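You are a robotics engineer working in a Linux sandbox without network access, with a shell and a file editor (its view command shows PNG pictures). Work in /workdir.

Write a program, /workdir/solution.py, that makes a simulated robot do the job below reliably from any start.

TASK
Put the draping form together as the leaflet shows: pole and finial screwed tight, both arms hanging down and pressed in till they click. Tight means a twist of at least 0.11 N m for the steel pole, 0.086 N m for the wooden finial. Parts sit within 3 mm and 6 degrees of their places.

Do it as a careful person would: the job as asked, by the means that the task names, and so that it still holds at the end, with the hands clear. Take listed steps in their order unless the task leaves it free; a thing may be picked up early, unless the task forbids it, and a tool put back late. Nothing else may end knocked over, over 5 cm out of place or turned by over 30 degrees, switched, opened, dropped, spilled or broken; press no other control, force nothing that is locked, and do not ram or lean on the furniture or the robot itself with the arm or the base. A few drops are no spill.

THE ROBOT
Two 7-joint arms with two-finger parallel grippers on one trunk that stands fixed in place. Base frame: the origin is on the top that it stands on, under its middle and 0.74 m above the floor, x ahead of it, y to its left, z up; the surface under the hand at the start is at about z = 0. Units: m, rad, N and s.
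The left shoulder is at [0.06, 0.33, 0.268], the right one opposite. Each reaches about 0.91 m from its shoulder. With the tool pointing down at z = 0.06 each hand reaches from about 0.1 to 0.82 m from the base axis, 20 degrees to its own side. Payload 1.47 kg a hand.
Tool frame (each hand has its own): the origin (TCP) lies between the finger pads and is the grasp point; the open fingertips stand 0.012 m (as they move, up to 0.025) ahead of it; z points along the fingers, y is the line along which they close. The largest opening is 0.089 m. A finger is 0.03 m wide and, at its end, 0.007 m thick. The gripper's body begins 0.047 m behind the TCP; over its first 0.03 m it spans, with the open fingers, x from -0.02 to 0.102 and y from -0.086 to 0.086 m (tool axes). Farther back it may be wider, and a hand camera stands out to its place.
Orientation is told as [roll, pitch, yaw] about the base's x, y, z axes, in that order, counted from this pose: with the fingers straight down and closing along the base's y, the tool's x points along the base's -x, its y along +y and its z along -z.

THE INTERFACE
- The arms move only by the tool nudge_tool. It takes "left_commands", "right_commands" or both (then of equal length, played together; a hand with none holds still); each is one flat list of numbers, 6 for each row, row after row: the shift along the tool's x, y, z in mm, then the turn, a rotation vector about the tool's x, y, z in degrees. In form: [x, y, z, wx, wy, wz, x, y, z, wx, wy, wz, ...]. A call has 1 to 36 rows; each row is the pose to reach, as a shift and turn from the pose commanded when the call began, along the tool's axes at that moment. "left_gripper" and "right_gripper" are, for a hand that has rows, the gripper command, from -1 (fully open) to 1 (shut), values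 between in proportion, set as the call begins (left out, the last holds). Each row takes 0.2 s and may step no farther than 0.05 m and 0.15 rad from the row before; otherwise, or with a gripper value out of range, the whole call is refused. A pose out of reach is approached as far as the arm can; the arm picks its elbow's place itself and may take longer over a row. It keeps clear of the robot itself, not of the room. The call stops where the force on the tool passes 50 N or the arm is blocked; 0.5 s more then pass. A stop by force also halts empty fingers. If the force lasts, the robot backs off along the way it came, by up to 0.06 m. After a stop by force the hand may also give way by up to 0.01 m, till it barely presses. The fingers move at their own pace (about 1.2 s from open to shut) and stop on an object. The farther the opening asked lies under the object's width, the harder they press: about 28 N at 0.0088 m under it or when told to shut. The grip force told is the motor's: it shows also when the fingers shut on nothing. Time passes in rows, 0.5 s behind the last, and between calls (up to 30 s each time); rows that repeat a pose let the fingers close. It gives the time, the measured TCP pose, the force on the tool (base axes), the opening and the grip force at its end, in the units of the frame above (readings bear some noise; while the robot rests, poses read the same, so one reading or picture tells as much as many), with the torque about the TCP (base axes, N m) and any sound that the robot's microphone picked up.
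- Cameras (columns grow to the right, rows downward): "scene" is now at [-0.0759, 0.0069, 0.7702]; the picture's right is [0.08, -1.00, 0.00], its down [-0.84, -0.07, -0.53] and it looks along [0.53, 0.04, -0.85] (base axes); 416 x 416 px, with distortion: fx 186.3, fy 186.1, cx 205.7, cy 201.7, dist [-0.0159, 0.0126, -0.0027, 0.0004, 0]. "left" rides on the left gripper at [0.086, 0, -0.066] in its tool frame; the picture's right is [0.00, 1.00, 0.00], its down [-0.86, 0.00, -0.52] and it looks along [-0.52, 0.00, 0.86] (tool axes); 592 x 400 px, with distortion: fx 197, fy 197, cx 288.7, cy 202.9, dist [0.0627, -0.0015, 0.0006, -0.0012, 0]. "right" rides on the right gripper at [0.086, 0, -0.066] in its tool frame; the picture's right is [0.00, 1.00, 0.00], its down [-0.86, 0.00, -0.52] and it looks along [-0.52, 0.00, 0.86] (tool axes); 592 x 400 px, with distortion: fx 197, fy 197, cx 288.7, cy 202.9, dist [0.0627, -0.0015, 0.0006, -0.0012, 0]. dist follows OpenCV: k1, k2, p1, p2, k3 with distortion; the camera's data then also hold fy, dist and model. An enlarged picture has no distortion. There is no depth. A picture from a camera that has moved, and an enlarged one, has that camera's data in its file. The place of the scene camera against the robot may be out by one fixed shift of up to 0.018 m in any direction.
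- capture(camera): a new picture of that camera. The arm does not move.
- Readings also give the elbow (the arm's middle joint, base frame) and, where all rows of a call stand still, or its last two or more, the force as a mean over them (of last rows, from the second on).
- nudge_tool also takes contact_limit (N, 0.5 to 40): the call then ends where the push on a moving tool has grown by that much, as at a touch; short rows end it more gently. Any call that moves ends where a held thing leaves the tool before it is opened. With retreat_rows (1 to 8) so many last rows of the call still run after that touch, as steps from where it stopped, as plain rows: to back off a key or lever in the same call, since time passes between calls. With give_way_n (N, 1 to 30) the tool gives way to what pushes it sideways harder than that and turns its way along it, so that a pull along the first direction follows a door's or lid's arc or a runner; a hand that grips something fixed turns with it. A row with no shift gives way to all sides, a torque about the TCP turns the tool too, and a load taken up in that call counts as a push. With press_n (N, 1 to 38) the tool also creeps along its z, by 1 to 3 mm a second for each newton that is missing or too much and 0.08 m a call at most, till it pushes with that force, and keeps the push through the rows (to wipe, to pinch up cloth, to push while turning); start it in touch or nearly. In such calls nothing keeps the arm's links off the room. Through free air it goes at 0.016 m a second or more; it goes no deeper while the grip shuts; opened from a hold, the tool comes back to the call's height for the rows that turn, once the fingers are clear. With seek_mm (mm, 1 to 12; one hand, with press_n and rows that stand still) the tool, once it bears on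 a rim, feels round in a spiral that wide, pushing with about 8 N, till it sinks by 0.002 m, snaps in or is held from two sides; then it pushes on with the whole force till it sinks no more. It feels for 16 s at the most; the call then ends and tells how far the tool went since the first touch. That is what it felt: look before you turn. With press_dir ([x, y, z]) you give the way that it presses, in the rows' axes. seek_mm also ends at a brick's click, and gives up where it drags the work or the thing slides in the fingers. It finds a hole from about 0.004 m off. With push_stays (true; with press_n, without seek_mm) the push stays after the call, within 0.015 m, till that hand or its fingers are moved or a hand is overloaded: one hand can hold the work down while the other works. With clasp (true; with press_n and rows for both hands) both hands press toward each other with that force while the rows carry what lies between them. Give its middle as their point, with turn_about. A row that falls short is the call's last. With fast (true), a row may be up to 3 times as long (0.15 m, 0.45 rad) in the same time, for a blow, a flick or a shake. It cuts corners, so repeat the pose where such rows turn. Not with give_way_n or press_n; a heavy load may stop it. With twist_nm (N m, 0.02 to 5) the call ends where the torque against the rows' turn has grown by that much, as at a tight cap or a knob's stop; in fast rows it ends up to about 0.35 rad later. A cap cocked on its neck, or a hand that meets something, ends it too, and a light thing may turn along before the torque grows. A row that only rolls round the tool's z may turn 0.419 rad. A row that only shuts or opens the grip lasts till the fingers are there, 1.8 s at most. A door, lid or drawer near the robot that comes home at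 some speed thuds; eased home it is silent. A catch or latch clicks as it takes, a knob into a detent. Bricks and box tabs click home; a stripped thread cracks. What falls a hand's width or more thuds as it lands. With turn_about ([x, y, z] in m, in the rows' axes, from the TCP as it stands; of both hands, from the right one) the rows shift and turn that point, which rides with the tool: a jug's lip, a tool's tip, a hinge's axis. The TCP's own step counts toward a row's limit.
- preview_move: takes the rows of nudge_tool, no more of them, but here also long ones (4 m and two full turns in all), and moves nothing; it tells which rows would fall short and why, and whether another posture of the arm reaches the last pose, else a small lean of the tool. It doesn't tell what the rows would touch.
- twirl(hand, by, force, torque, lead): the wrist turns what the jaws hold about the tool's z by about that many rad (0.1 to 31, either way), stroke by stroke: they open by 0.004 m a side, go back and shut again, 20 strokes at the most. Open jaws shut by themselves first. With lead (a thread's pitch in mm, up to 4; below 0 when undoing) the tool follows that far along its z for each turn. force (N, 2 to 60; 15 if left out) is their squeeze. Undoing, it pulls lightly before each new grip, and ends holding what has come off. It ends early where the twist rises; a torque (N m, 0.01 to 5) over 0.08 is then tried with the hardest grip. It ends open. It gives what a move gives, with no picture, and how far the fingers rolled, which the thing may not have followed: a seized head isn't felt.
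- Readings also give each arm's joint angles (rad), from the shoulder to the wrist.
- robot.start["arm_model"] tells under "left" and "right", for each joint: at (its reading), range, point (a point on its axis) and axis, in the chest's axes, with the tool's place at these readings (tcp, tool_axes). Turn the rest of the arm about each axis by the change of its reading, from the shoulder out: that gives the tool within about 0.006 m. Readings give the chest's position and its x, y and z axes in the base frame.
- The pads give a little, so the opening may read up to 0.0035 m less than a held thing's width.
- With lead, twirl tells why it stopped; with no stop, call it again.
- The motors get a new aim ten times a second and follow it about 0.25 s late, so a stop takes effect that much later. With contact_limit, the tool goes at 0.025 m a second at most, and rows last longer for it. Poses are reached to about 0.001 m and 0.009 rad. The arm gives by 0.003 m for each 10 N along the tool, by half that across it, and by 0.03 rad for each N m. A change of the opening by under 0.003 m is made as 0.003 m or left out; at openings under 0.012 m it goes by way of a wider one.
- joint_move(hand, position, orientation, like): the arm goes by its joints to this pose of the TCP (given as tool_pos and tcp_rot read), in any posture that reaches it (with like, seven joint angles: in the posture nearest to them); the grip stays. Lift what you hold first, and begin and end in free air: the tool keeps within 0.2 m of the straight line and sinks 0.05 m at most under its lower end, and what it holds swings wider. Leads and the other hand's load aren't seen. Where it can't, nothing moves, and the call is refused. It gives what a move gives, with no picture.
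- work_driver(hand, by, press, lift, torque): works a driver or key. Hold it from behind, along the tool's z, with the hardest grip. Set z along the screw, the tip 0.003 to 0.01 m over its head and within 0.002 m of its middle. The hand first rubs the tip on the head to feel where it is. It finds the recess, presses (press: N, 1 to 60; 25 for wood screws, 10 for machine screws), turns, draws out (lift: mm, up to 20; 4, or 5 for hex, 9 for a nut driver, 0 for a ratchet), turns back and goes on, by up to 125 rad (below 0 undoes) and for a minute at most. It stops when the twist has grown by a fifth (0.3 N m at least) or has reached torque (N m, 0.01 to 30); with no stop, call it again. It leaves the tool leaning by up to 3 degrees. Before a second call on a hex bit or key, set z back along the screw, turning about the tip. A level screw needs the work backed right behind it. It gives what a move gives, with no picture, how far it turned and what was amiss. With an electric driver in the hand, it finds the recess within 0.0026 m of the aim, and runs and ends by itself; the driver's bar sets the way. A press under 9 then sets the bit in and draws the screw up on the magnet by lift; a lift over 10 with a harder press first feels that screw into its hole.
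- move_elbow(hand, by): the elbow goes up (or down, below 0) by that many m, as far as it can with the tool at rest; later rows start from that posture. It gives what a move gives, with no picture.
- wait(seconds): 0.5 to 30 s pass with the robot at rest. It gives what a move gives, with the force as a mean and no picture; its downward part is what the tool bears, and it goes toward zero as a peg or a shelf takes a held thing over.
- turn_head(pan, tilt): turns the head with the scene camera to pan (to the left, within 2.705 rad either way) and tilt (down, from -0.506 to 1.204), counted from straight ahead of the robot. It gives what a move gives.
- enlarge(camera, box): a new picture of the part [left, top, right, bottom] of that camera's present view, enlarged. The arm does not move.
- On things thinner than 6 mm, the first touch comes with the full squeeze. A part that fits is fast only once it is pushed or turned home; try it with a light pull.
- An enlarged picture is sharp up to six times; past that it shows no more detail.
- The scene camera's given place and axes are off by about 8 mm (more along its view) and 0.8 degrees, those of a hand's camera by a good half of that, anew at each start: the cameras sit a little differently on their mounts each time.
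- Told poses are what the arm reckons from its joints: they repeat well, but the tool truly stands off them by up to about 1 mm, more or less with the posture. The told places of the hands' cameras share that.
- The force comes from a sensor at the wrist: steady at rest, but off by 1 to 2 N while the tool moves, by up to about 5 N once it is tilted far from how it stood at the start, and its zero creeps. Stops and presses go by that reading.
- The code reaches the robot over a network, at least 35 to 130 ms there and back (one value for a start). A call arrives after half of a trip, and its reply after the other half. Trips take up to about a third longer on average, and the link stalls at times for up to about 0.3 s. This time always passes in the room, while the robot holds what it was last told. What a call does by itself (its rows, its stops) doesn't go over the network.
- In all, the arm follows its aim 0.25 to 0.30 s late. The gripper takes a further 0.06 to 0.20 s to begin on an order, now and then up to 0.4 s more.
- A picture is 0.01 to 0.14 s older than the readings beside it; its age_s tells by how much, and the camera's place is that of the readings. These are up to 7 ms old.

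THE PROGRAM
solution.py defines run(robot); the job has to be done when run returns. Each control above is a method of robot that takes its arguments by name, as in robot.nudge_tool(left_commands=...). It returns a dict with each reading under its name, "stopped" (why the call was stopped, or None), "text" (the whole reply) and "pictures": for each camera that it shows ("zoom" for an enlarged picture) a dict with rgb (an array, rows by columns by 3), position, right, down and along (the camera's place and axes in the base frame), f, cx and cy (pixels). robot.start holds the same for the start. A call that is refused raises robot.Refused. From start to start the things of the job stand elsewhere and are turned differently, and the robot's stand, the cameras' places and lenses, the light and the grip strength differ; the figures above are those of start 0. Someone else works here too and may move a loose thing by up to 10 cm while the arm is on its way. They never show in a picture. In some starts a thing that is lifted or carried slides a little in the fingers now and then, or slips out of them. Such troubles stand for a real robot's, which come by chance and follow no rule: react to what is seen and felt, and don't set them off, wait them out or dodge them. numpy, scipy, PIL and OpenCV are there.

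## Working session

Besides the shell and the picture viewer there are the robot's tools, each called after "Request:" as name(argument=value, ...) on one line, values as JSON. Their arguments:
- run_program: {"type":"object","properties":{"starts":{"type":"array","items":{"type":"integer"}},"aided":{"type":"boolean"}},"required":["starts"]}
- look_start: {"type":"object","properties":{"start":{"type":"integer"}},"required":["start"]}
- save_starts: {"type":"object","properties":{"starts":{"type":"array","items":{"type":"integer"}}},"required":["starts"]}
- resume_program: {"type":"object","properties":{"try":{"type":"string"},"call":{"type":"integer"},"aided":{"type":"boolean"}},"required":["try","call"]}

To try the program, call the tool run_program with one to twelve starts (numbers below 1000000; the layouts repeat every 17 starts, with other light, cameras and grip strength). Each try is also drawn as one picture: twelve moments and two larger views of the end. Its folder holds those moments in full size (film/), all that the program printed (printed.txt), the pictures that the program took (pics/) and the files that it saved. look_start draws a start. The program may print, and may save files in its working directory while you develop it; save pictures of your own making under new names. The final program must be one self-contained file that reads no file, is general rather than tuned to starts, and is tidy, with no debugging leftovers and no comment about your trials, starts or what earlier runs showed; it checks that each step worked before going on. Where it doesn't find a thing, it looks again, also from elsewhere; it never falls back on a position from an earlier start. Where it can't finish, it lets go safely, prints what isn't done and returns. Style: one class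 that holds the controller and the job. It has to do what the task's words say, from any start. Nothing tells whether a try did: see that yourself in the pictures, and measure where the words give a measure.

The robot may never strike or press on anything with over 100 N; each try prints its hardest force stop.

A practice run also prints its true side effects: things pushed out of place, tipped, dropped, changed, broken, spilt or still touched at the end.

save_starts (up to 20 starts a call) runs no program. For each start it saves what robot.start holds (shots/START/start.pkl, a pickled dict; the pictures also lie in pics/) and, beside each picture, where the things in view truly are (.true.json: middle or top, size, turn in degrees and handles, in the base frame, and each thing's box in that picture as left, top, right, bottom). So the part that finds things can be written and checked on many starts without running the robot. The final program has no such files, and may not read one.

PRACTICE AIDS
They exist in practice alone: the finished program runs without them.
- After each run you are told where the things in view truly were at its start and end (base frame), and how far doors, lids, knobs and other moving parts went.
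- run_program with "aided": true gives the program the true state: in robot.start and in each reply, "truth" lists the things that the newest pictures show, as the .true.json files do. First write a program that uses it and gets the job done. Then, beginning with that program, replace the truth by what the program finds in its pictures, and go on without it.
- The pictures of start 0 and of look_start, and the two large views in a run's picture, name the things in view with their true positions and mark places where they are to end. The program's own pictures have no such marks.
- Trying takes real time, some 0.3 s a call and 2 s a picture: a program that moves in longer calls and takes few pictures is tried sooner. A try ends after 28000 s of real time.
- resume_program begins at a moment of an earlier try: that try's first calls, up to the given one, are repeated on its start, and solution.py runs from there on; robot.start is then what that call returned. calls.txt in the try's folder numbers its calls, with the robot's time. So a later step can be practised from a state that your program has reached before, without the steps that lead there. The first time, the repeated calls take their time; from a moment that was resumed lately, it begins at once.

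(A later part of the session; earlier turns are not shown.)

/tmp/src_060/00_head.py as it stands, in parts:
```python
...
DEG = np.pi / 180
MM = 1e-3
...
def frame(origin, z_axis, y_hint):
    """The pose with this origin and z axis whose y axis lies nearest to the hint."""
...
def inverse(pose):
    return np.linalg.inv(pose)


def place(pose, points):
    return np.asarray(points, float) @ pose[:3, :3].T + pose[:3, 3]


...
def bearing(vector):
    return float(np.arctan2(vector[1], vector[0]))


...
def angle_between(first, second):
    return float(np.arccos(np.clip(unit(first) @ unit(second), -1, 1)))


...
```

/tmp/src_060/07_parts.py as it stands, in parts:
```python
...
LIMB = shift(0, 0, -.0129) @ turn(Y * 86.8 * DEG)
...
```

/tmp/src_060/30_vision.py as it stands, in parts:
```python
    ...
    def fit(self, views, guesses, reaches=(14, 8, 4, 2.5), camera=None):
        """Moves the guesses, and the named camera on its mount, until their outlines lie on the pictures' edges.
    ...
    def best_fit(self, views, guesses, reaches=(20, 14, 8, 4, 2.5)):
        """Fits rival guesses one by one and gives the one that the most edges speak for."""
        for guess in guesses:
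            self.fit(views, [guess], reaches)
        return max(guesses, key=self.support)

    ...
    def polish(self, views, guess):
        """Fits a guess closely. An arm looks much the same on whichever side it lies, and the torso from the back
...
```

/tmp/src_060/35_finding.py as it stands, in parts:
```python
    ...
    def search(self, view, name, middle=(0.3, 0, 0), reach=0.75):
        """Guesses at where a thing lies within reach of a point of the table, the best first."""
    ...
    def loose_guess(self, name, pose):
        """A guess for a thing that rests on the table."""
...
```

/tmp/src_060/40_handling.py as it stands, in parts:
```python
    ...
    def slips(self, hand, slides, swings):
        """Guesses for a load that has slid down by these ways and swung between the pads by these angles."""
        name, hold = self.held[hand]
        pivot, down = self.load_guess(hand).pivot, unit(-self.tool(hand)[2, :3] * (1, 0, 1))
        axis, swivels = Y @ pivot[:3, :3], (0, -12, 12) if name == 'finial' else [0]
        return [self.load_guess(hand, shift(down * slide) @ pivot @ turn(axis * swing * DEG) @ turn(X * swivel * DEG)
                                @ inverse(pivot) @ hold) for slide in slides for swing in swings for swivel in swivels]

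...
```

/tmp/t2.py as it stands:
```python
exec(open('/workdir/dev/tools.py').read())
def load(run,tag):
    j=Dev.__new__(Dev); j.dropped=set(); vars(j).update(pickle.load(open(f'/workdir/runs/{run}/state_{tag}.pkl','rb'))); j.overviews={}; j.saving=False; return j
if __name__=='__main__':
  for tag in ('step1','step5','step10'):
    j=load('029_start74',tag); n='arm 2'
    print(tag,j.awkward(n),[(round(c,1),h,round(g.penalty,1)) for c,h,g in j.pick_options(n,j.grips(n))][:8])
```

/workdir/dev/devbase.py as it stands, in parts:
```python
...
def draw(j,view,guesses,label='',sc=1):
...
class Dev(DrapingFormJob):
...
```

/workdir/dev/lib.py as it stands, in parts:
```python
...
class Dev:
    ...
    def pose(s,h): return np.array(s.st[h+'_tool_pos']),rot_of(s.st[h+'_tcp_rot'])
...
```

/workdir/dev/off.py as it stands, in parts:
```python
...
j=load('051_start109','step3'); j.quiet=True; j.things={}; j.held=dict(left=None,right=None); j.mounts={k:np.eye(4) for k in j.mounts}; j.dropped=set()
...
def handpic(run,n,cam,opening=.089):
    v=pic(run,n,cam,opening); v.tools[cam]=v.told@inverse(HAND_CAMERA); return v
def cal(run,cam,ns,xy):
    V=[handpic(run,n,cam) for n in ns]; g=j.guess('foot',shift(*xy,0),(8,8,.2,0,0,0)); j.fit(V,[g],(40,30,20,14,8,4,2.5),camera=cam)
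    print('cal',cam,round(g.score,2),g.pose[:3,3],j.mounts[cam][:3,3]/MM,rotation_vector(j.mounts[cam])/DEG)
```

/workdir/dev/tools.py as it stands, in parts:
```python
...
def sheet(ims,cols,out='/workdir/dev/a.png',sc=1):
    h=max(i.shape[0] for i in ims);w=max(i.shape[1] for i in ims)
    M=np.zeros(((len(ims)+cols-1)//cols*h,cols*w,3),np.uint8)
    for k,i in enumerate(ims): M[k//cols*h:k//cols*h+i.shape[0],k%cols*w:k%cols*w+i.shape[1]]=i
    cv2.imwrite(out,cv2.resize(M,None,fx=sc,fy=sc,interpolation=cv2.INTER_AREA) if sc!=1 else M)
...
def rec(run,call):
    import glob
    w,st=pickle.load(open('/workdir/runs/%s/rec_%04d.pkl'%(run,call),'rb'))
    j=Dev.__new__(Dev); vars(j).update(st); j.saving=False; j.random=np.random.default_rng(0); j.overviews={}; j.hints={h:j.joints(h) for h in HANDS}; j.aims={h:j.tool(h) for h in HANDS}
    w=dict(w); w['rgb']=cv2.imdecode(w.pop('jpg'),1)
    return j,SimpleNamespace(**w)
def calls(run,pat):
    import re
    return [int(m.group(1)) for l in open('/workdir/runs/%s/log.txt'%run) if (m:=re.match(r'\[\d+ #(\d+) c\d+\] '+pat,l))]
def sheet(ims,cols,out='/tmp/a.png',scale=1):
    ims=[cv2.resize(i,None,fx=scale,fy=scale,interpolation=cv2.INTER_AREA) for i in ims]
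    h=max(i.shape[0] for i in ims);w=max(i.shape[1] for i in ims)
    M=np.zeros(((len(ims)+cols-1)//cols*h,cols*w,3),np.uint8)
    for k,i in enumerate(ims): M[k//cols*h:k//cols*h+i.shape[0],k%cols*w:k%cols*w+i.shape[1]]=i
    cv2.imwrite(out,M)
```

View /tmp/a.png

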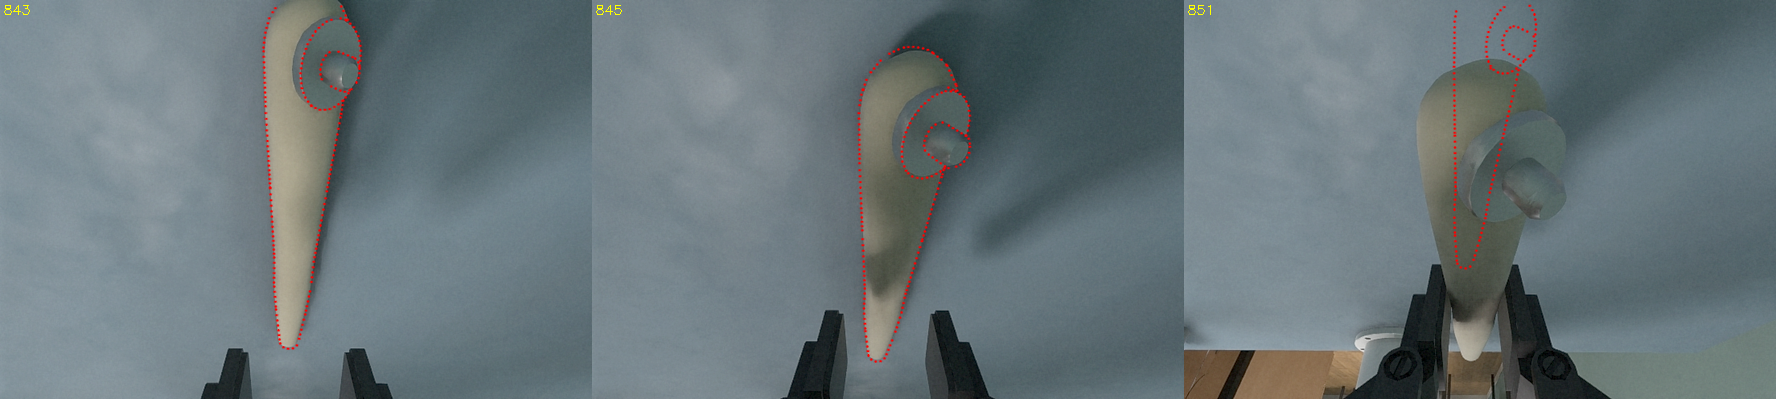

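```bash
cd /workdir; cat dev/tools.py | head -50; for r in $(ls -d runs/0[45]*); do n=$(grep -c "load arm" $r/log.txt 2>/dev/null); m=$(ls $r | grep -c rec_); p=$(grep -c " peg " $r/log.txt 2>/dev/null); [ -n "$n" ] && [ "$n" != 0 ] && echo $r $n $p $m; done; grep -h "load arm" runs/05[12]*/log.txt | cut -c1-140 | head -60
```

```text
import sys,pickle,json,time
sys.path.insert(0,'/workdir/dev')
exec(open('/workdir/dev/job.py').read()); exec(open('/workdir/dev/devbase.py').read())
def offline(s=9):
    st=pickle.load(open(f'/workdir/shots/{s%17}/start.pkl','rb')); st['truth']=json.load(open(f'/workdir/shots/{s%17}/pics/000_scene.true.json'))['things']
    return Dev(SimpleNamespace(start=st))
Dev.saving=False
def sheet(ims,cols,out='/workdir/dev/a.png',sc=1):
    h=max(i.shape[0] for i in ims);w=max(i.shape[1] for i in ims)
    M=np.zeros(((len(ims)+cols-1)//cols*h,cols*w,3),np.uint8)
    for k,i in enumerate(ims): M[k//cols*h:k//cols*h+i.shape[0],k%cols*w:k%cols*w+i.shape[1]]=i
    cv2.imwrite(out,cv2.resize(M,None,fx=sc,fy=sc,interpolation=cv2.INTER_AREA) if sc!=1 else M)
def section(j,view,T,r0,r1,z0,z1,k,grid=5,label='',side=None):
    """picture laid on the plane through the z axis of T that faces the camera; mm, k px per mm"""
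    eye=j.eye(view); c=place(inverse(T),eye[:3,3]); x=unit(np.cross(Z,c)) if side is None else side
    rs=np.arange(r0,r1,1/k); zs=np.arange(z1,z0,-1/k)
    pts=(rs[None,:,None]*x+zs[:,None,None]*Z)*MM
    uv=j.pixels(view.lens,place(inverse(eye)@T,pts)).astype('f')
    im=cv2.remap(bright(view.rgb),uv[...,0],uv[...,1],cv2.INTER_CUBIC); ov=im.copy()
    for r in np.arange(np.ceil(r0/grid)*grid,r1,grid):
        cv2.line(ov,(int((r-r0)*k),0),(int((r-r0)*k),9999),(0,255,255),1)
        if r%(2*grid)==0: cv2.putText(im,'%d'%r,(int((r-r0)*k)-6,len(zs)-3),0,.35,(0,0,255),1)
    for z in np.arange(np.ceil(z0/grid)*grid,z1,grid):
        cv2.line(ov,(0,int((z1-z)*k)),(9999,int((z1-z)*k)),(0,255,255),1)
        if z%(2*grid)==0: cv2.putText(im,'%d'%z,(0,int((z1-z)*k)+3),0,.35,(0,0,255),1)
    im=cv2.addWeighted(im,.8,ov,.2,0); cv2.putText(im,label+' el%.0f'%(90-angle_between(c-Z*(z0+z1)/2*MM,Z)/DEG),(25,12),0,.4,(255,255,255),1)
    return im

def rec(run,call):
    import glob
    w,st=pickle.load(open('/workdir/runs/%s/rec_%04d.pkl'%(run,call),'rb'))
    j=Dev.__new__(Dev); vars(j).update(st); j.saving=False; j.random=np.random.default_rng(0); j.overviews={}; j.hints={h:j.joints(h) for h in HANDS}; j.aims={h:j.tool(h) for h in HANDS}
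    w=dict(w); w['rgb']=cv2.imdecode(w.pop('jpg'),1)
    return j,SimpleNamespace(**w)
def calls(run,pat):
    import re
    return [int(m.group(1)) for l in open('/workdir/runs/%s/log.txt'%run) if (m:=re.match(r'\[\d+ #(\d+) c\d+\] '+pat,l))]
def sheet(ims,cols,out='/tmp/a.png',scale=1):
    ims=[cv2.resize(i,None,fx=scale,fy=scale,interpolation=cv2.INTER_AREA) for i in ims]
    h=max(i.shape[0] for i in ims);w=max(i.shape[1] for i in ims)
    M=np.zeros(((len(ims)+cols-1)//cols*h,cols*w,3),np.uint8)
    for k,i in enumerate(ims): M[k//cols*h:k//cols*h+i.shape[0],k%cols*w:k%cols*w+i.shape[1]]=i
    cv2.imwrite(out,M)
runs/041_start87 6 2 166
runs/041_start92 6 2 173
runs/041_start93 6 2 162
runs/041_start96 6 2 179
runs/041_start97 6 2 154
runs/044_start95 6 2 55
runs/045_start100 7 3 178
runs/045_start101 6 2 156
runs/045_start103 6 2 177
runs/045_start112 6 2 166
runs/045_start98 8 4 213
runs/050_start99 1 0 13
runs/051_start102 7 2 165
runs/051_start104 8 2 166
runs/051_start105 7 3 183
runs/051_start106 11 3 239
runs/051_start107 6 2 174
runs/051_start109 6 2 149
runs/052_start109 3 1 26
[1203 #629 c141] load arm 1 0.6782 177 [0.1899 -0.4495 -0.6876] [0.3872 0.3599 -0.0267]
[1242 #652 c154] load arm 1 0.6527 161 [0.36 -1.42 -0.04] [1.57 0.32 -0.75]
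[1247 #656 c155] load arm 1 0.6217 160 [-1.07 0.29 0.93] [4.28 0.06 -0.05]
[1275 #674 c158] load arm 1 0.828 119 [3.38 -1.79 -1.50] [0.8282 0.1842 -0.658]
[1430 #770 c201] load arm 2 0.6859 177 [0.7019 -0.8082 -0.9628] [0.9004 0.5615 -0.3607]
[1437 #775 c202] load arm 2 0.8222 169 [-2.01 2.13 2.81] [6.75 -0.39 -0.08]
[1468 #797 c207] load arm 2 0.9001 118 [3.31 -1.68 -0.77] [0.1361 0.1785 -0.061]
[1203 #621 c131] load arm 1 0.8967 169 [-0.4184 0.4659 -0.9517] [0.483 0.5332 -0.2433]
[1209 #625 c131] load arm 1 0.9086 163 [0.20 -0.11 -1.71] [-0.60 1.03 0.40]
[1233 #641 c132] load arm 1 0.7873 69 [-0.3416 -0.8654 -0.1202] [0.6589 -0.5349 0.3555]
[1389 #743 c166] load arm 2 0.9616 115 [-0.60 -1.01 0.40] [-0.4712 0.4002 0.2561]
[1397 #748 c167] load arm 2 0.9573 117 [0.46 0.04 -1.11] [-0.5529 -0.9627 -0.1208]
[1418 #759 c171] load arm 2 0.8865 117 [0.0593 -0.2977 0.6851] [-1.32 0.89 0.10]
[1434 #768 c175] load arm 2 0.9483 117 [-0.18 0.19 -1.10] [1.47 -0.11 0.09]
[1460 #785 c176] load arm 2 0.8037 71 [-0.0299 -0.4042 0.1325] [-0.3699 -0.462 0.1864]
[1380 #762 c169] load arm 1 0.8581 163 [-0.16 0.03 -1.14] [0.74 1.24 0.16]
[1388 #767 c170] load arm 1 0.8682 167 [-0.4016 -0.594 -0.1946] [-0.6765 0.0234 -0.093]
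[1414 #785 c174] load arm 1 0.6983 50 [-1.93 -0.41 1.49] [0.6741 -0.7114 0.3417]
[1569 #879 c216] load arm 2 0.6691 151 [0.3929 0.2338 0.8737] [2.47 -0.32 -0.15]
[1576 #884 c217] load arm 2 0.7155 149 [-0.9024 -0.3358 -0.7757] [-0.1014 0.1686 -0.1121]
[1590 #891 c222] load arm 2 0.8245 129 [-0.1108 -0.102 -0.8581] [1.94 0.80 -0.32]
[1623 #912 c226] load arm 2 0.6981 53 [0.5965 -0.8424 0.5189] [0.9222 -0.5447 0.1197]
[1292 #666 c164] load arm 1 0.9258 167 [0.06 -0.98 1.03] [0.1339 -0.325 0.2101]
[1301 #671 c165] load arm 1 0.8758 167 [0.13 1.74 -0.73] [-0.6283 -0.1432 0.2477]
[1338 #699 c169] load arm 1 0.7619 42 [-3.01 1.03 0.48] [-1.18 -1.12 -0.02]
[1497 #808 c193] load arm 1 0.8723 47 [-0.6555 -0.3295 -0.3686] [0.3841 0.5746 0.9806]
[1518 #823 c194] load arm 1 0.9451 91 [-1.25 0.58 1.17] [0.59 1.45 0.18]
[1559 #851 c206] load arm 1 0.9868 108 [-0.66 -0.23 1.24] [-1.03 0.79 -0.14]
[1568 #857 c207] load arm 1 0.9818 110 [2.04 0.78 -0.59] [-0.7014 -0.584 0.1805]
[1598 #877 c212] load arm 1 0.9277 118 [4.17 0.67 -1.33] [-1.39 0.41 -0.02]
[1774 #991 c251] load arm 2 0.9391 115 [-0.35 1.37 1.12] [0.9822 0.4554 0.1521]
[1785 #999 c252] load arm 2 0.9623 106 [0.98 -1.53 -0.77] [-0.3123 0.0135 -0.0774]
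[1809 #1016 c255] load arm 2 0.8441 113 [0.5518 -0.2914 -0.1466] [0.7714 0.8906 -0.7097]
[1226 #691 c148] load arm 1 0.8057 215 [0.1133 -0.0516 0.8878] [0.1079 -0.5877 -0.0569]
[1233 #695 c149] load arm 1 0.8392 214 [-0.9416 0.2382 -0.0737] [-2.96 -0.65 1.37]
[1265 #717 c153] load arm 1 0.6066 119 [3.65 -1.09 -2.22] [-0.9967 0.8922 0.5088]
[1410 #811 c190] load arm 2 0.9222 173 [0.0396 -0.2909 -0.1165] [-0.4876 0.3048 0.1513]
[1418 #816 c191] load arm 2 0.8965 175 [-0.82 1.63 -0.86] [0.6678 0.1187 0.0442]
[1447 #836 c196] load arm 2 0.7372 118 [0.8118 -0.6421 -0.7103] [-1.44 1.24 0.69]
[1218 #588 c129] load arm 1 0.8306 120 [-0.09 -1.95 0.05] [0.1979 0.4872 0.3187]
[1227 #594 c130] load arm 1 0.8317 119 [1.78 0.79 3.24] [0.5145 -0.6165 0.5267]
[1256 #614 c134] load arm 1 0.9184 113 [3.28 -0.54 -1.30] [0.3486 -0.1481 0.1906]
[1423 #714 c174] load arm 2 0.9064 119 [-1.93 -2.43 1.93] [0.60 1.66 0.80]
[1432 #720 c175] load arm 2 0.9004 119 [-1.14 2.21 0.28] [-0.1858 -0.2318 0.2505]
[1490 #753 c186] load arm 2 0.7333 45 [-1.20 -1.04 -0.78] [0.3596 -0.1155 0.0123]
[1416 #712 c24] load arm 2 0.906 117 [-1.56 -1.90 0.59] [0.0402 0.5696 0.0037]
[1425 #718 c25] load arm 2 0.8844 123 [-1.55 2.35 2.51] [1.54 0.80 0.54]
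[1479 #749 c38] load arm 2 0.7391 46 [-1.11 -1.08 -0.69] [0.0159 -0.2145 0.0265]
```

```bash
cd /workdir; cat > dev/t18.py <<'E'
exec(open('/workdir/dev/tools.py').read())
import glob,os,sys
exec(open('dev/off.py').read())
jj=j
def cases():
    out=[]
    R='060_start121'
    m,hold=pickle.load(open('/tmp/h121.pkl','rb'))
    for n in (851,852,858):
        k=Dev.__new__(Dev); vars(k).update(vars(jj)); k.held=dict(left=None,right=('arm 2',hold)); k.mounts=m; k.things={}
        v=handpic(R,n,'right',.0215); k.tool=(lambda T:(lambda h:T))(v.tools['right'])
        out.append((R+':%d'%n,k,v,'right'))
    for r in ('041_start87','041_start92','041_start93','045_start100','045_start101','045_start98','051_start102','051_start104','051_start105','051_start106','051_start107','051_start109'):
        for c in calls(r,'load arm')[:3:2]:
            if os.path.exists('runs/%s/rec_%04d.pkl'%(r,c)):
                k,v=rec(r,c); k.quiet=True
                if k.held[v.camera]: out.append((r+':%d'%c,k,v,v.camera))
    return out
def centred(hold):
    limb=hold@LIMB
    return frame(limb[:3,3]*(1,0,1),limb[:3,2]*(1,0,1),limb[:3,1])@inverse(LIMB)
def err(a,b):
    d=inverse(a@LIMB)@b@LIMB
    return np.linalg.norm(d[:3,3])/MM,angle_between(d[:3,2],Z)/DEG,abs(bearing(d[:3,0]))/DEG
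C=cases()
if __name__=='__main__':
  ims=[]
  for tag,k,v,h in C:
    name,hold=k.held[h]
    t=time.time()
    a=k.best_fit([v],k.slips(h,(0,.004),[0]))
    k.held[h]=name,centred(hold)
    b=k.best_fit([v],k.slips(h,(0,.004),[0]))
    c=k.best_fit([v],k.slips(h,(0,.004),[0]),(40,28,20,14,8,4,2.5))
    print(tag,'y',((hold@LIMB)[1,3]/MM).round(1),'| %.2f %d | centred %.2f %d | wide %.2f %d'%(a.score,a.count,b.score,b.count,c.score,c.count),np.round(err(a.pose,b.pose),1),np.round(err(a.pose,c.pose),1),round(time.time()-t,1))
    if tag.startswith('060'): ims+=[draw(k,v,[g]) for g in (a,b,c)]
  sheet(ims,3)
E
python3 - < dev/t18.py
```

```text
060_start121:851 y 5.7 | 0.19 191 | centred 0.80 200 | wide 0.81 200 [7.  3.7 3.3] [7.  3.7 3.3] 0.2
060_start121:852 y 5.7 | 0.24 160 | centred 0.83 168 | wide 0.81 168 [5.2 3.1 1.5] [5.2 3.1 1.5] 0.2
060_start121:858 y 5.7 | 0.35 172 | centred 0.87 172 | wide 0.87 172 [6.6 3.  3.6] [6.6 3.  3.6] 0.2
041_start87:590 y -0.6 | 0.63 167 | centred 0.68 168 | wide 0.68 169 [0.1 0.3 0.2] [0.1 0.3 0.2] 0.5
041_start87:618 y 0.3 | 0.84 118 | centred 0.80 117 | wide 0.81 118 [3.  0.2 0.8] [3.  0.2 2.1] 0.3
041_start92:532 y -0.1 | 0.88 179 | centred 0.87 178 | wide 0.87 180 [0. 0. 0.] [0.  0.  0.1] 0.5
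041_start92:569 y 1.2 | 0.86 110 | centred 0.82 110 | wide 0.85 109 [0.3 0.2 1.2] [0.2 0.1 0.3] 0.4
041_start93:549 y -0.3 | 0.91 167 | centred 0.92 166 | wide 0.92 165 [0.1 0.1 0. ] [0.1 0.1 0.1] 0.5
041_start93:579 y -1.2 | 0.67 46 | centred 0.65 46 | wide 0.65 46 [0.2 0.2 0.2] [0.2 0.2 0.3] 0.4
045_start100:690 y 0.1 | 0.93 121 | centred 0.93 121 | wide 0.93 122 [4.5 1.2 3. ] [4.5 1.3 2.4] 0.4
045_start100:706 y -1.2 | 0.89 127 | centred 0.92 128 | wide 0.92 127 [0.5 0.2 0. ] [0.5 0.2 0. ] 0.5
045_start101:595 y -0.4 | 0.87 131 | centred 0.89 130 | wide 0.89 130 [0.2 0.  0.4] [0.2 0.  0.4] 0.3
045_start101:629 y 0.6 | 0.65 39 | centred 0.67 39 | wide 0.66 38 [2.6 0.2 1.2] [2.6 0.2 1.3] 0.4
045_start98:686 y 0.0 | 0.88 173 | centred 0.88 172 | wide 0.88 173 [0. 0. 0.] [0. 0. 0.] 0.5
045_start98:724 y -1.1 | 0.90 162 | centred 0.90 164 | wide 0.82 159 [0.2 0.3 0.2] [0.2 0.8 0. ] 0.4
051_start102:629 y -0.4 | 0.68 177 | centred 0.67 177 | wide 0.68 177 [0. 0. 0.] [0. 0. 0.] 0.4
051_start102:656 y -1.0 | 0.64 155 | centred 0.65 159 | wide 0.65 158 [2.  0.2 0.6] [2.  0.3 0.6] 0.5
051_start104:621 y 0.3 | 0.90 170 | centred 0.91 171 | wide 0.90 171 [0. 0. 0.] [0. 0. 0.] 0.5
051_start104:641 y 0.5 | 0.79 69 | centred 0.77 71 | wide 0.74 73 [0.2 0.3 0.2] [2.7 0.3 0.7] 0.4
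051_start105:762 y 0.4 | 0.86 163 | centred 0.89 163 | wide 0.91 164 [0. 0. 0.] [0.2 0.2 0.3] 0.5
051_start105:785 y 0.6 | 0.70 50 | centred 0.76 50 | wide 0.73 51 [2.6 0.3 1.1] [2.6 0.4 1.4] 0.4
051_start106:666 y -0.2 | 0.93 167 | centred 0.93 167 | wide 0.93 167 [0. 0. 0.] [0. 0. 0.] 0.5
051_start106:699 y -0.8 | 0.74 43 | centred 0.72 43 | wide 0.72 43 [0.4 0.2 0.7] [0.3 0.1 0.9] 0.4
051_start107:691 y -0.0 | 0.81 214 | centred 0.81 215 | wide 0.81 215 [0.  0.  0.1] [0.  0.  0.1] 0.6
051_start107:717 y 0.8 | 0.61 118 | centred 0.64 120 | wide 0.62 117 [0.4 0.3 0.2] [3.4 0.4 0.1] 0.4
051_start109:588 y -0.4 | 0.96 123 | centred 0.98 121 | wide 0.98 121 [0. 0. 0.] [0. 0. 0.] 0.3
051_start109:614 y 1.2 | 0.94 113 | centred 0.66 116 | wide 0.45 116 [0.7 1.4 0.9] [3.5 2.3 1.1] 0.4
```

View /tmp/a.png

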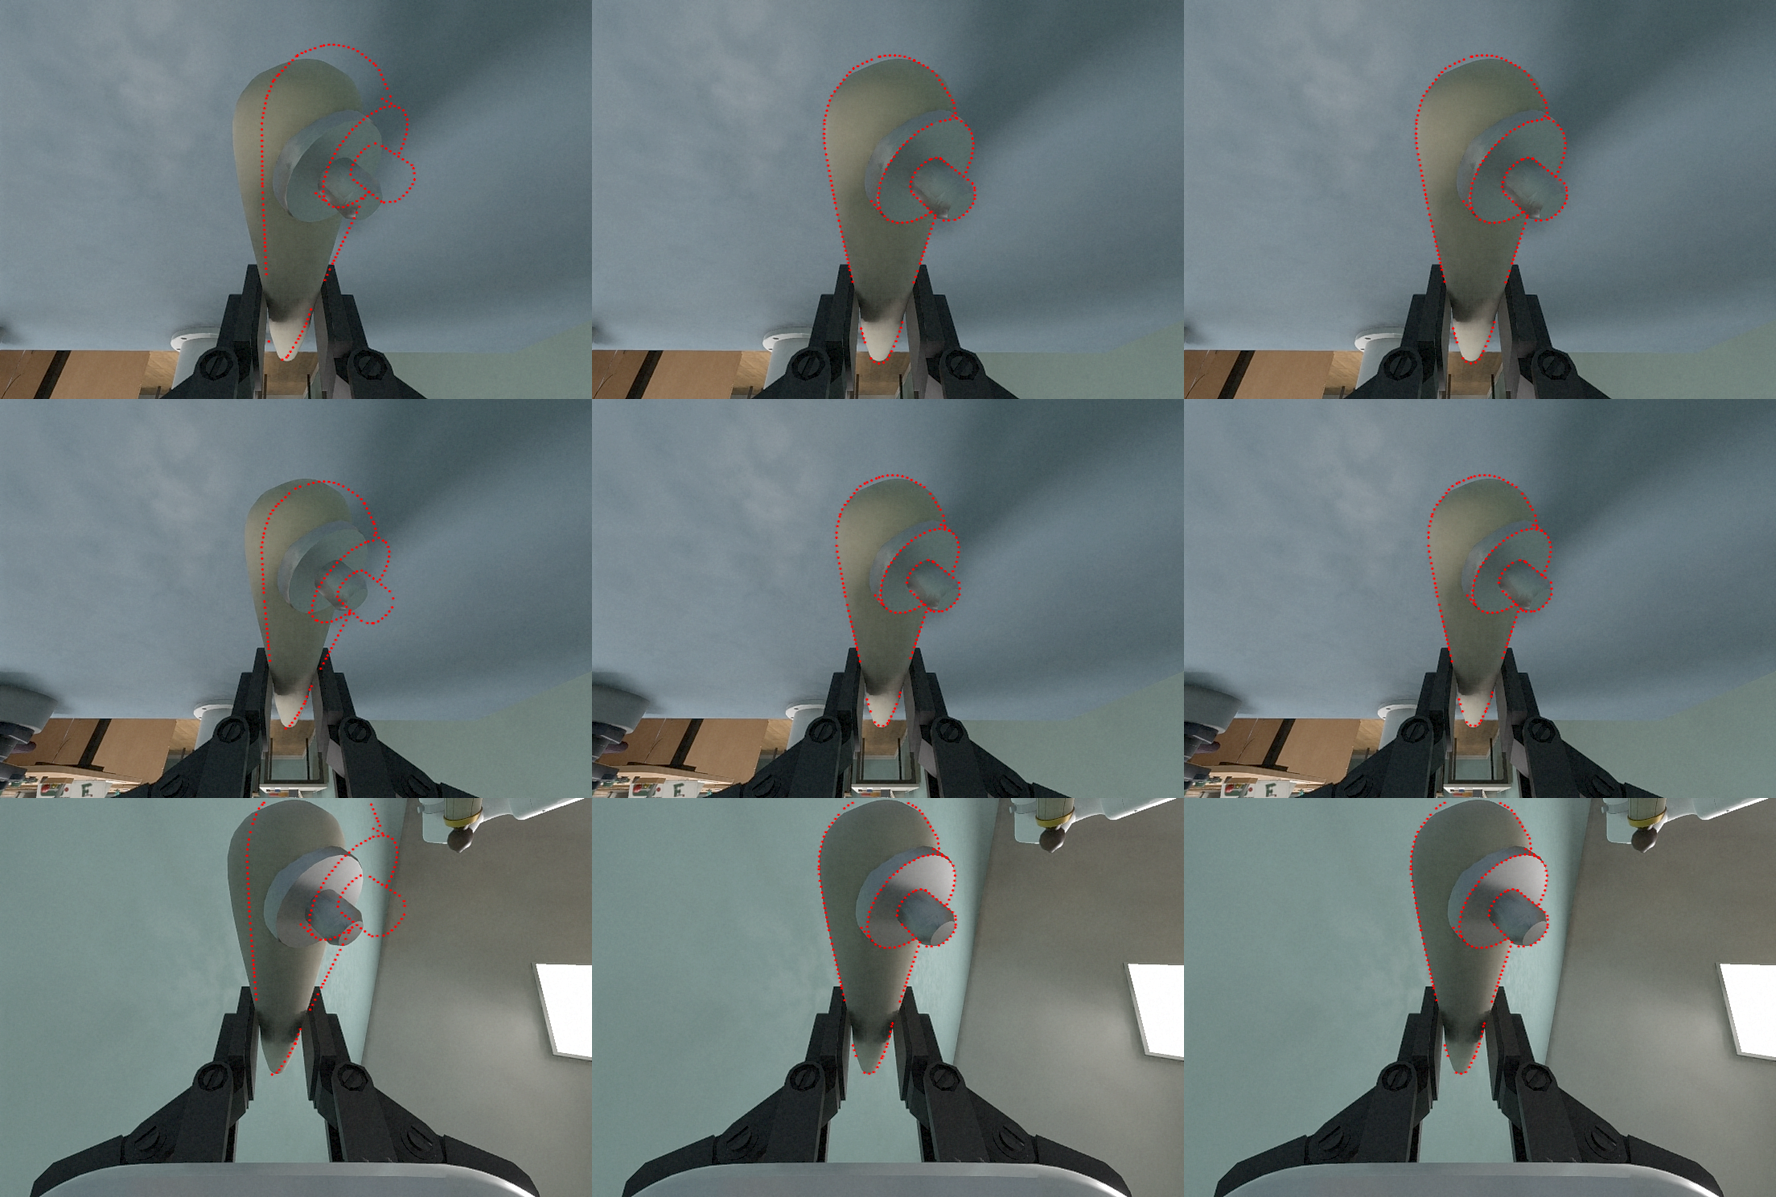

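```bash
cd /workdir; cat > dev/t19.py <<'E'
exec(open('dev/off.py').read())
R='060_start121'
j.mounts,hold=pickle.load(open('/tmp/h121.pkl','rb'))
j.on_table=lambda s,m=0: np.ones(len(s),bool)
def roll(pose): return round(bearing((pose@LIMB)[2,:2]*(-1,1))/DEG)
def say(t,g): print(t,round(g.score,2),round(g.worst,2),g.count,'yaw %.1f'%(bearing((g.pose@LIMB)[:3,2])/DEG),'roll',roll(g.pose),(g.pose@LIMB)[:3,3].round(4))
V=[handpic(R,n,'right',.035) for n in (818,822)]
G=[]
for v,reach in zip(V,(.12,.04)): G+=[g for g in j.search(v,'arm 2',(.408,-.308,0),reach)[:4] if g.merit>.2]
for g in G: j.fit(V,[g],(30,20,14,8,4,2.5)); say('lying',g)
b=j.polish(V,max(G,key=lambda g:g.score+g.worst)); say('polished',b)
j.things['arm 2']=b.pose
W=[handpic(R,n,'right',.035) for n in (843,845)]
ims=[draw(j,v,[b]) for v in V]
for k in (1,2):
    g=j.polish(W[:k],j.loose_guess('arm 2',j.things['arm 2'])); say('refit',g); j.things['arm 2']=g.pose; ims.append(draw(j,W[k-1],[g]))
for v in W+[handpic(R,851,'right')]:
    T=v.tools['right']; print('grip point',place(T,(0,0,.012)).round(4))
cv2.imwrite('/tmp/a.png',np.vstack([np.hstack(ims[:2]),np.hstack(ims[2:])]))
E
python3 - < dev/t19.py
```

```text
lying 0.63 0.14 268 yaw 18.5 roll 30 [ 0.4779 -0.2823  0.0143]
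lying 0.57 0.25 268 yaw 18.6 roll -28 [ 0.479  -0.2815  0.0141]
lying 0.48 0.43 266 yaw -159.4 roll 15 [ 0.3341 -0.3317  0.0136]
lying 0.46 0.43 271 yaw -159.8 roll -43 [ 0.3339 -0.3316  0.014 ]
lying 0.64 0.15 269 yaw 18.3 roll 30 [ 0.4779 -0.2826  0.0146]
lying 0.62 0.24 259 yaw 18.9 roll -41 [ 0.4782 -0.2818  0.014 ]
lying 0.46 0.45 270 yaw -158.3 roll -36 [ 0.3351 -0.3331  0.015 ]
lying 0.41 0.39 265 yaw -158.6 roll 14 [ 0.3348 -0.3332  0.0151]
polished 0.52 0.5 263 yaw -160.3 roll 13 [ 0.3335 -0.3312  0.0129]
refit 0.45 0.45 165 yaw -157.5 roll -23 [ 0.3391 -0.3322  0.0129]
refit 0.47 0.41 327 yaw -157.3 roll -91 [ 0.3379 -0.3328  0.0129]
grip point [ 0.4026 -0.3052  0.092 ]
grip point [ 0.4091 -0.3026  0.0522]
grip point [ 0.4074 -0.3033  0.0922]
```

View /tmp/a.png

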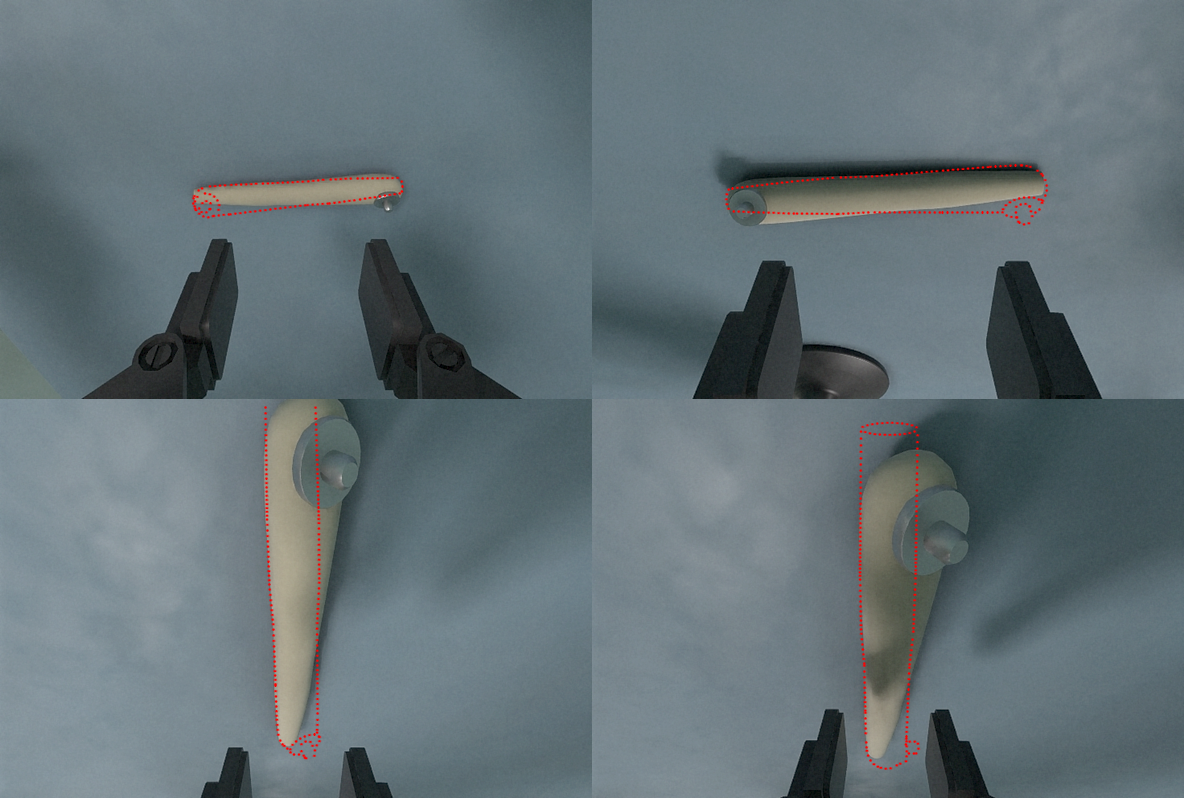

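```bash
cd /workdir; cat > dev/t20.py <<'E'
exec(open('dev/off.py').read())
R='060_start121'
cal(R,'left',(27,31,36,40,44,49,54),(.392,-.026)); cal(R,'right',(63,70,73,78,82,87,90),(.392,-.026))
j.on_table=lambda s,m=0: np.ones(len(s),bool)
def roll(pose): return round(bearing((pose@LIMB)[2,:2]*(-1,1))/DEG)
def say(t,g): print(t,round(g.score,2),round(g.worst,2),g.count,'yaw %.1f'%(bearing((g.pose@LIMB)[:3,2])/DEG),'roll',roll(g.pose),(g.pose@LIMB)[:3,3].round(4))
for cams in (('right','right'),('left','right')):
  V=[handpic(R,n,c,.089) for n,c in zip((818,822),cams)]
  print(cams)
  for v in V+[handpic(R,n,'right',.035) for n in (843,845)]:
    g=j.search(v,'arm 2',(.408,-.308,0),.12)[0]; say('single',g)
  for sz in (.3,2,5):
    h=j.loose_guess('arm 2',g.pose); h.spread[2]=sz*MM; j.fit(V,[h],(30,20,14,8,4,2.5)); say('z free %g'%sz,h)
E
python3 - < dev/t20.py; python3 - <<'E'
import json
for n in (818,822): print(json.load(open('/workdir/runs/060_start121/pics/%d_zoom.json'%n)))
E
grep -h "inspected arm" runs/0[45]*/log.txt | cut -c1-170 | tail -50
```

```text
cal left 0.87 [ 0.3894 -0.0264  0.    ] [-1.8061 -2.3132  2.3668] [ 0.0936 -0.1633  0.528 ]
cal right 0.86 [ 0.3904 -0.0256 -0.0001] [-2.0712  1.5943 -2.8994] [-0.0165  0.1929 -0.1078]
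('right', 'right')
single 0.87 0.87 102 yaw 19.2 roll 25 [ 0.4761 -0.2787  0.0148]
single 0.94 0.94 164 yaw 18.3 roll 29 [ 0.4777 -0.2827  0.0146]
single 0.54 0.54 166 yaw -157.6 roll -23 [ 0.3492 -0.3282  0.0149]
single 0.55 0.55 208 yaw 18.5 roll -27 [ 0.4789 -0.2798  0.0147]
z free 0.3 0.58 0.19 256 yaw 18.3 roll -34 [ 0.4785 -0.2821  0.0146]
z free 2 0.9 0.86 252 yaw 18.2 roll -40 [ 0.4782 -0.2806  0.0128]
z free 5 0.9 0.86 252 yaw 18.2 roll -39 [ 0.4782 -0.2806  0.0128]
('left', 'right')
single 0.59 0.59 106 yaw 17.0 roll 30 [ 0.4727 -0.2772  0.0146]
single 0.94 0.94 164 yaw 18.3 roll 29 [ 0.4777 -0.2827  0.0146]
single 0.54 0.54 166 yaw -157.6 roll -23 [ 0.3492 -0.3282  0.0149]
single 0.55 0.55 208 yaw 18.5 roll -27 [ 0.4789 -0.2798  0.0147]
z free 0.3 0.59 0.2 261 yaw 18.3 roll -35 [ 0.4779 -0.2824  0.0147]
z free 2 0.8 0.7 267 yaw 18.1 roll -31 [ 0.4769 -0.2784  0.01  ]
z free 5 0.83 0.78 269 yaw 18.1 roll -31 [ 0.4767 -0.2783  0.0096]
{'position': [0.3728, -0.1806, 0.2465], 'right': [0.9663, 0.2573, -0.0037], 'down': [0.2251, -0.8386, 0.496], 'along': [0.1245, -0.4801, -0.8683], 'f': 303.3, 'cx': 294.0, 'cy': 200.9, 'age_s': 0.132}
{'position': [0.4525, -0.4874, 0.2037], 'right': [-0.9653, -0.2614, 0.004], 'down': [-0.1818, 0.6825, 0.7079], 'along': [-0.1879, 0.6826, -0.7063], 'f': 464.8, 'cx': 295.7, 'cy': 202.7, 'age_s': 0.128}
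[992 #535 c118] inspected arm 1 [0.7562 0.7206 0.4636 0.4551 0.8224 0.7699 0.3719 0.4016 0] 0.654 [0.1517 -0.204 0.0248] [-0.262 -0.4973 0.8271]
[1170 #655 c155] inspected arm 2 [0.8402 0.7898 0.4163 0.3856 0.8284 0.7689 0.363 0.3635 0] 0.8293 [0.3441 -0.2189 0.0255] [-0.2844 -0.3969 0.8727]
[1064 #602 c132] inspected arm 1 [0.7308 0.6776 0.4635 0.4822 0.7367 0.6618 0.4697 0.4879 0] 0.894 [0.5256 -0.3895 0.0084] [-0.1876 -0.9122 -0.3643]
[1251 #719 c179] inspected arm 2 [0.8896 0.7955 0.5117 0.5251 0.9043 0.8538 0.4789 0.4972 0] 0.9183 [0.4645 -0.1732 0.0243] [0.394 -0.3635 0.8442]
[1315 #747 c204] inspected arm 2 [0.8697 0.7365 0.4694 0.5009 0.8322 0.8071 0.4322 0.445 0] 0.7669 [0.4647 -0.1717 0.0254] [0.3836 -0.3609 0.8501]
[984 #514 c228] inspected arm 1 [0.71 0.4127 0.4979 0.6762 0.7313 0.7262 0.4527 0.42 0] 0.7033 [0.2811 -0.2171 0.0242] [-0.0045 -0.5332 0.846]
[1171 #636 c268] inspected arm 2 [0.8068 0.7616 0.409 0.4043 0.8096 0.749 0.4387 0.4114 0] 0.7921 [0.3333 -0.1942 0.0263] [-0.1146 -0.417 0.9016]
[1192 #648 c19] inspected arm 1 [0.804 0.4895 0.4423 0.4037 0.7553 0.7381 0.3614 0.4232 0] 0.7296 [0.5335 -0.4259 0.0244] [-0.1869 -0.5002 0.8455]
[1380 #771 c58] inspected arm 2 [0.6483 0.6203 0.4617 0.4175 0.701 0.5771 0.42 0.4263 0] 0.7707 [0.5265 -0.2683 0.0241] [-0.0061 -0.5685 0.8227]
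[1267 #659 c123] inspected arm 1 [0.893 0.7786 0.4269 0.4703 0.8958 0.7907 0.4742 0.4553 0] 0.8494 [0.529 -0.4277 0.0254] [-0.103 -0.4959 0.8623]
[1510 #804 c175] inspected arm 2 [0.8794 0.7893 0.4819 0.5172 0.8833 0.7567 0.5092 0.463 0] 0.9097 [0.4595 -0.1795 0.0251] [0.335 -0.3972 0.8544]
[1576 #832 c201] inspected arm 2 [0.9514 0.808 0.494 0.5129 0.9268 0.7303 0.5361 0.4934 0] 0.9184 [0.4599 -0.1785 0.0255] [0.3336 -0.3874 0.8595]
[1120 #576 c115] inspected arm 1 [0.7889 0.7503 0.4939 0.4254 0.8023 0.7322 0.4789 0.4783 0] 0.719 [0.2258 -0.1187 0.0259] [0.0522 -0.5174 0.8541]
[1315 #704 c158] inspected arm 2 [0.9078 0.7418 0.4502 0.4485 0.9058 0.8941 0.5076 0.4848 0] 0.9158 [0.4151 -0.1827 0.0253] [-0.0506 -0.4966 0.8665]
[1298 #657 c124] inspected arm 1 [0.7301 0.4932 0.4607 0.4809 0.8473 0.7278 0.4526 0.5058 0] 0.7674 [0.1599 -0.186 0.0264] [-0.0645 -0.393 0.9173]
[1520 #788 c173] inspected arm 2 [0.6474 0.5966 0.5287 0.5215 0.6201 0.7341 0.5219 0.4376 0] 0.7604 [0.2884 -0.284 0.0249] [0.102 -0.4982 0.861]
[1154 #645 c112] inspected arm 1 [0.7903 0.6997 0.3629 0.405 0.7947 0.7333 0.3306 0.379 0] 0.7838 [0.5337 -0.4239 0.0254] [-0.157 -0.4149 0.8962]
[1318 #757 c152] inspected arm 2 [0.6501 0.3819 0.3718 0.7622 0.7579 0.6355 0.4399 0.4587 0] 0.8616 [0.5262 -0.2664 0.0238] [-0 -0.5093 0.8606]
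[1231 #660 c151] inspected arm 1 [0.673 0.3869 0.6939 0.4589 0.659 0.6814 0.3637 0.2899 0] 0.6078 [0.2472 -0.2532 0.0237] [-0.2683 -0.4522 0.8506]
[1345 #704 c200] inspected arm 1 [0.8294 0.6991 0.4744 0.4372 0.8276 0.6814 0.372 0.3391 0] 0.7604 [0.242 -0.4264 0.0249] [-0.488 -0.2048 0.8485]
[1520 #827 c232] inspected arm 2 [0.7523 0.7029 0.3588 0.4189 0.744 0.694 0.3742 0.3964 0] 0.8119 [0.1067 -0.2507 0.024] [-0.4891 -0.2867 0.8237]
[1810 #1026 c283] inspected arm 2 [0.6344 0.3531 0.339 0.3481 0.9545 0.6235 0.5494 0.582 0] 0.9681 [0.4824 0.001 0.0248] [-0.4689 0.1864 0.8633]
[1832 #1042 c287] inspected arm 2 [0.8941 0.7518 0.6144 0.5355 0.8463 0.6764 0.572 0.4984 0] 0.8493 [0.4814 0.0007 0.025] [-0.4717 0.1676 0.8657]
[1853 #1058 c292] inspected arm 2 [0.8546 0.7909 0.5468 0.58 0.9443 0.8141 0.589 0.566 0] 0.8751 [0.4823 0.0004 0.0245] [-0.4521 0.1983 0.8696]
[1874 #1074 c297] inspected arm 2 [0.8796 0.7747 0.4357 0.5788 0.8685 0.7482 0.4557 0.5243 0] 0.8638 [0.4816 0.0004 0.0242] [-0.4676 0.1653 0.8684]
[1898 #1090 c301] inspected arm 2 [0.8789 0.8563 0.5975 0.6273 0.9627 0.8527 0.5186 0.6106 0] 0.9242 [0.4823 -0.0004 0.0234] [-0.4752 0.2004 0.8568]
[1918 #1105 c305] inspected arm 2 [0.8763 0.7817 0.5327 0.5051 0.7475 0.6925 0.5089 0.5519 0] 0.8834 [0.4816 0.0005 0.0244] [-0.4792 0.1614 0.8627]
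[1942 #1121 c310] inspected arm 2 [0.8984 0.7876 0.5447 0.6135 0.9029 0.8315 0.4931 0.5983 0] 0.8826 [0.4822 0.0006 0.0244] [-0.4578 0.1998 0.8663]
[1965 #1137 c314] inspected arm 2 [0.8825 0.7521 0.533 0.5708 0.8406 0.7491 0.5219 0.5867 0] 0.8946 [0.4815 0.0006 0.0245] [-0.4803 0.171 0.8603]
[1988 #1153 c318] inspected arm 2 [0.8409 0.8637 0.6086 0.577 0.9495 0.8556 0.5182 0.592 0] 0.9417 [0.4825 0.0002 0.0238] [-0.4566 0.1986 0.8672]
[2006 #1168 c322] inspected arm 2 [0.854 0.7279 0.5827 0.4766 0.723 0.8327 0.5541 0.5005 0] 0.7642 [0.4813 0.0005 0.025] [-0.4702 0.2026 0.859]
[2028 #1184 c326] inspected arm 2 [0.908 0.8018 0.5587 0.5882 0.943 0.8422 0.6147 0.4801 0] 0.9454 [0.4824 -0.0001 0.0238] [-0.4615 0.1941 0.8656]
[115 #86 c6] inspected arm 2 [0.6747 0.5081 0.382 0.3837 0.6165 0.6654 0.4998 0.4447 0] 0.7476 [0.4315 -0.3171 0.025] [0.2121 -0.4511 0.8669]
[167 #117 c13] inspected arm 2 [0.7702 0.7947 0.4783 0.5009 0.8057 0.7733 0.4633 0.4673 0] 0.7081 [0.3712 0.1224 0.0254] [0.5356 0.0359 0.8437]
[203 #134 c18] inspected arm 2 [0.955 0.8863 0.4794 0.4458 0.9509 0.8804 0.5091 0.4352 0] 0.9358 [0.3452 0.1169 0.0255] [0.4961 0.0201 0.868]
[1153 #605 c124] inspected arm 1 [0.7279 0.7769 0.5191 0.5123 0.7413 0.6898 0.5181 0.5509 0] 0.6379 [0.6134 -0.2827 0.0251] [0.4624 -0.3136 0.8294]
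[1221 #641 c147] inspected arm 1 [0.6918 0.6286 0.542 0.5311 0.6883 0.7204 0.5133 0.5283 0] 0.863 [0.6509 -0.1806 0.014] [0.9147 -0.404 0.0064]
[1371 #746 c178] inspected arm 2 [0.648 0.4778 0.5117 0.4831 0.6362 0.5431 0.4845 0.4715 0] 0.6633 [0.5655 -0.1275 0.0247] [0.3532 -0.2899 0.8895]
[1145 #593 c110] inspected arm 1 [0.7066 0.7585 0.4466 0.4818 0.6913 0.6916 0.3812 0.4123 0] 0.6287 [0.4826 -0.2867 0.0225] [0.2202 -0.4687 0.8555]
[1333 #716 c151] inspected arm 2 [0.6221 0.7068 0.4838 0.4785 0.6345 0.6215 0.4642 0.454 0] 0.7255 [0.5929 -0.3476 0.0235] [0.319 -0.4199 0.8497]
[1324 #736 c148] inspected arm 1 [0.7299 0.4749 0.6787 0.536 0.7374 0.6953 0.4451 0.4621 0] 0.5489 [0.6296 -0.2519 0.0242] [0.0822 -0.4966 0.8641]
[1508 #855 c193] inspected arm 2 [0.7543 0.5347 0.3402 0.3563 0.5649 0.542 0.4395 0.4428 0] 0.7971 [0.4724 -0.1929 0.0223] [-0.0505 0.6487 0.7594]
[1232 #641 c143] inspected arm 1 [0.7907 0.7813 0.4147 0.4115 0.811 0.7721 0.4784 0.4406 0] 0.6691 [0.2758 -0.1996 0.027] [-0.1939 -0.1222 0.9734]
[1540 #840 c200] inspected arm 1 [0.9533 0.855 0.4361 0.4379 0.9549 0.8518 0.4553 0.4752 0] 0.9577 [0.4375 0.4374 0.0253] [-0.5267 0.0307 0.8495]
[1708 #961 c231] inspected arm 2 [0.8112 0.7426 0.414 0.4194 0.8223 0.7325 0.4437 0.4028 0] 0.8046 [0.227 -0.1956 0.0254] [0.0136 -0.4902 0.8715]
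[1172 #664 c132] inspected arm 1 [0.6826 0.7931 0.4565 0.4702 0.6793 0.7604 0.4781 0.5023 0] 0.9084 [0.426 -0.2951 0.0245] [0.2911 -0.4368 0.8511]
[1356 #787 c174] inspected arm 2 [0.6939 0.742 0.4327 0.473 0.8435 0.5899 0.4739 0.4428 0] 0.8917 [0.6015 -0.3606 0.0238] [0.0422 -0.5214 0.8523]
[1151 #562 c109] inspected arm 1 [0.8396 0.7917 0.4208 0.4083 0.7596 0.8818 0.4598 0.4437 0] 0.8635 [0.2679 -0.175 0.0246] [0.0038 -0.5045 0.8634]
[1357 #686 c154] inspected arm 2 [0.7736 0.7613 0.4002 0.3948 0.7581 0.6928 0.4143 0.3646 0] 0.6552 [0.2751 -0.1075 0.0269] [-0.0276 -0.4947 0.8686]
[1354 #686 c6] inspected arm 2 [0.7845 0.748 0.4083 0.4153 0.7759 0.7538 0.4202 0.4047 0] 0.7256 [0.275 -0.1062 0.0269] [-0.011 -0.3959 0.9182]
```

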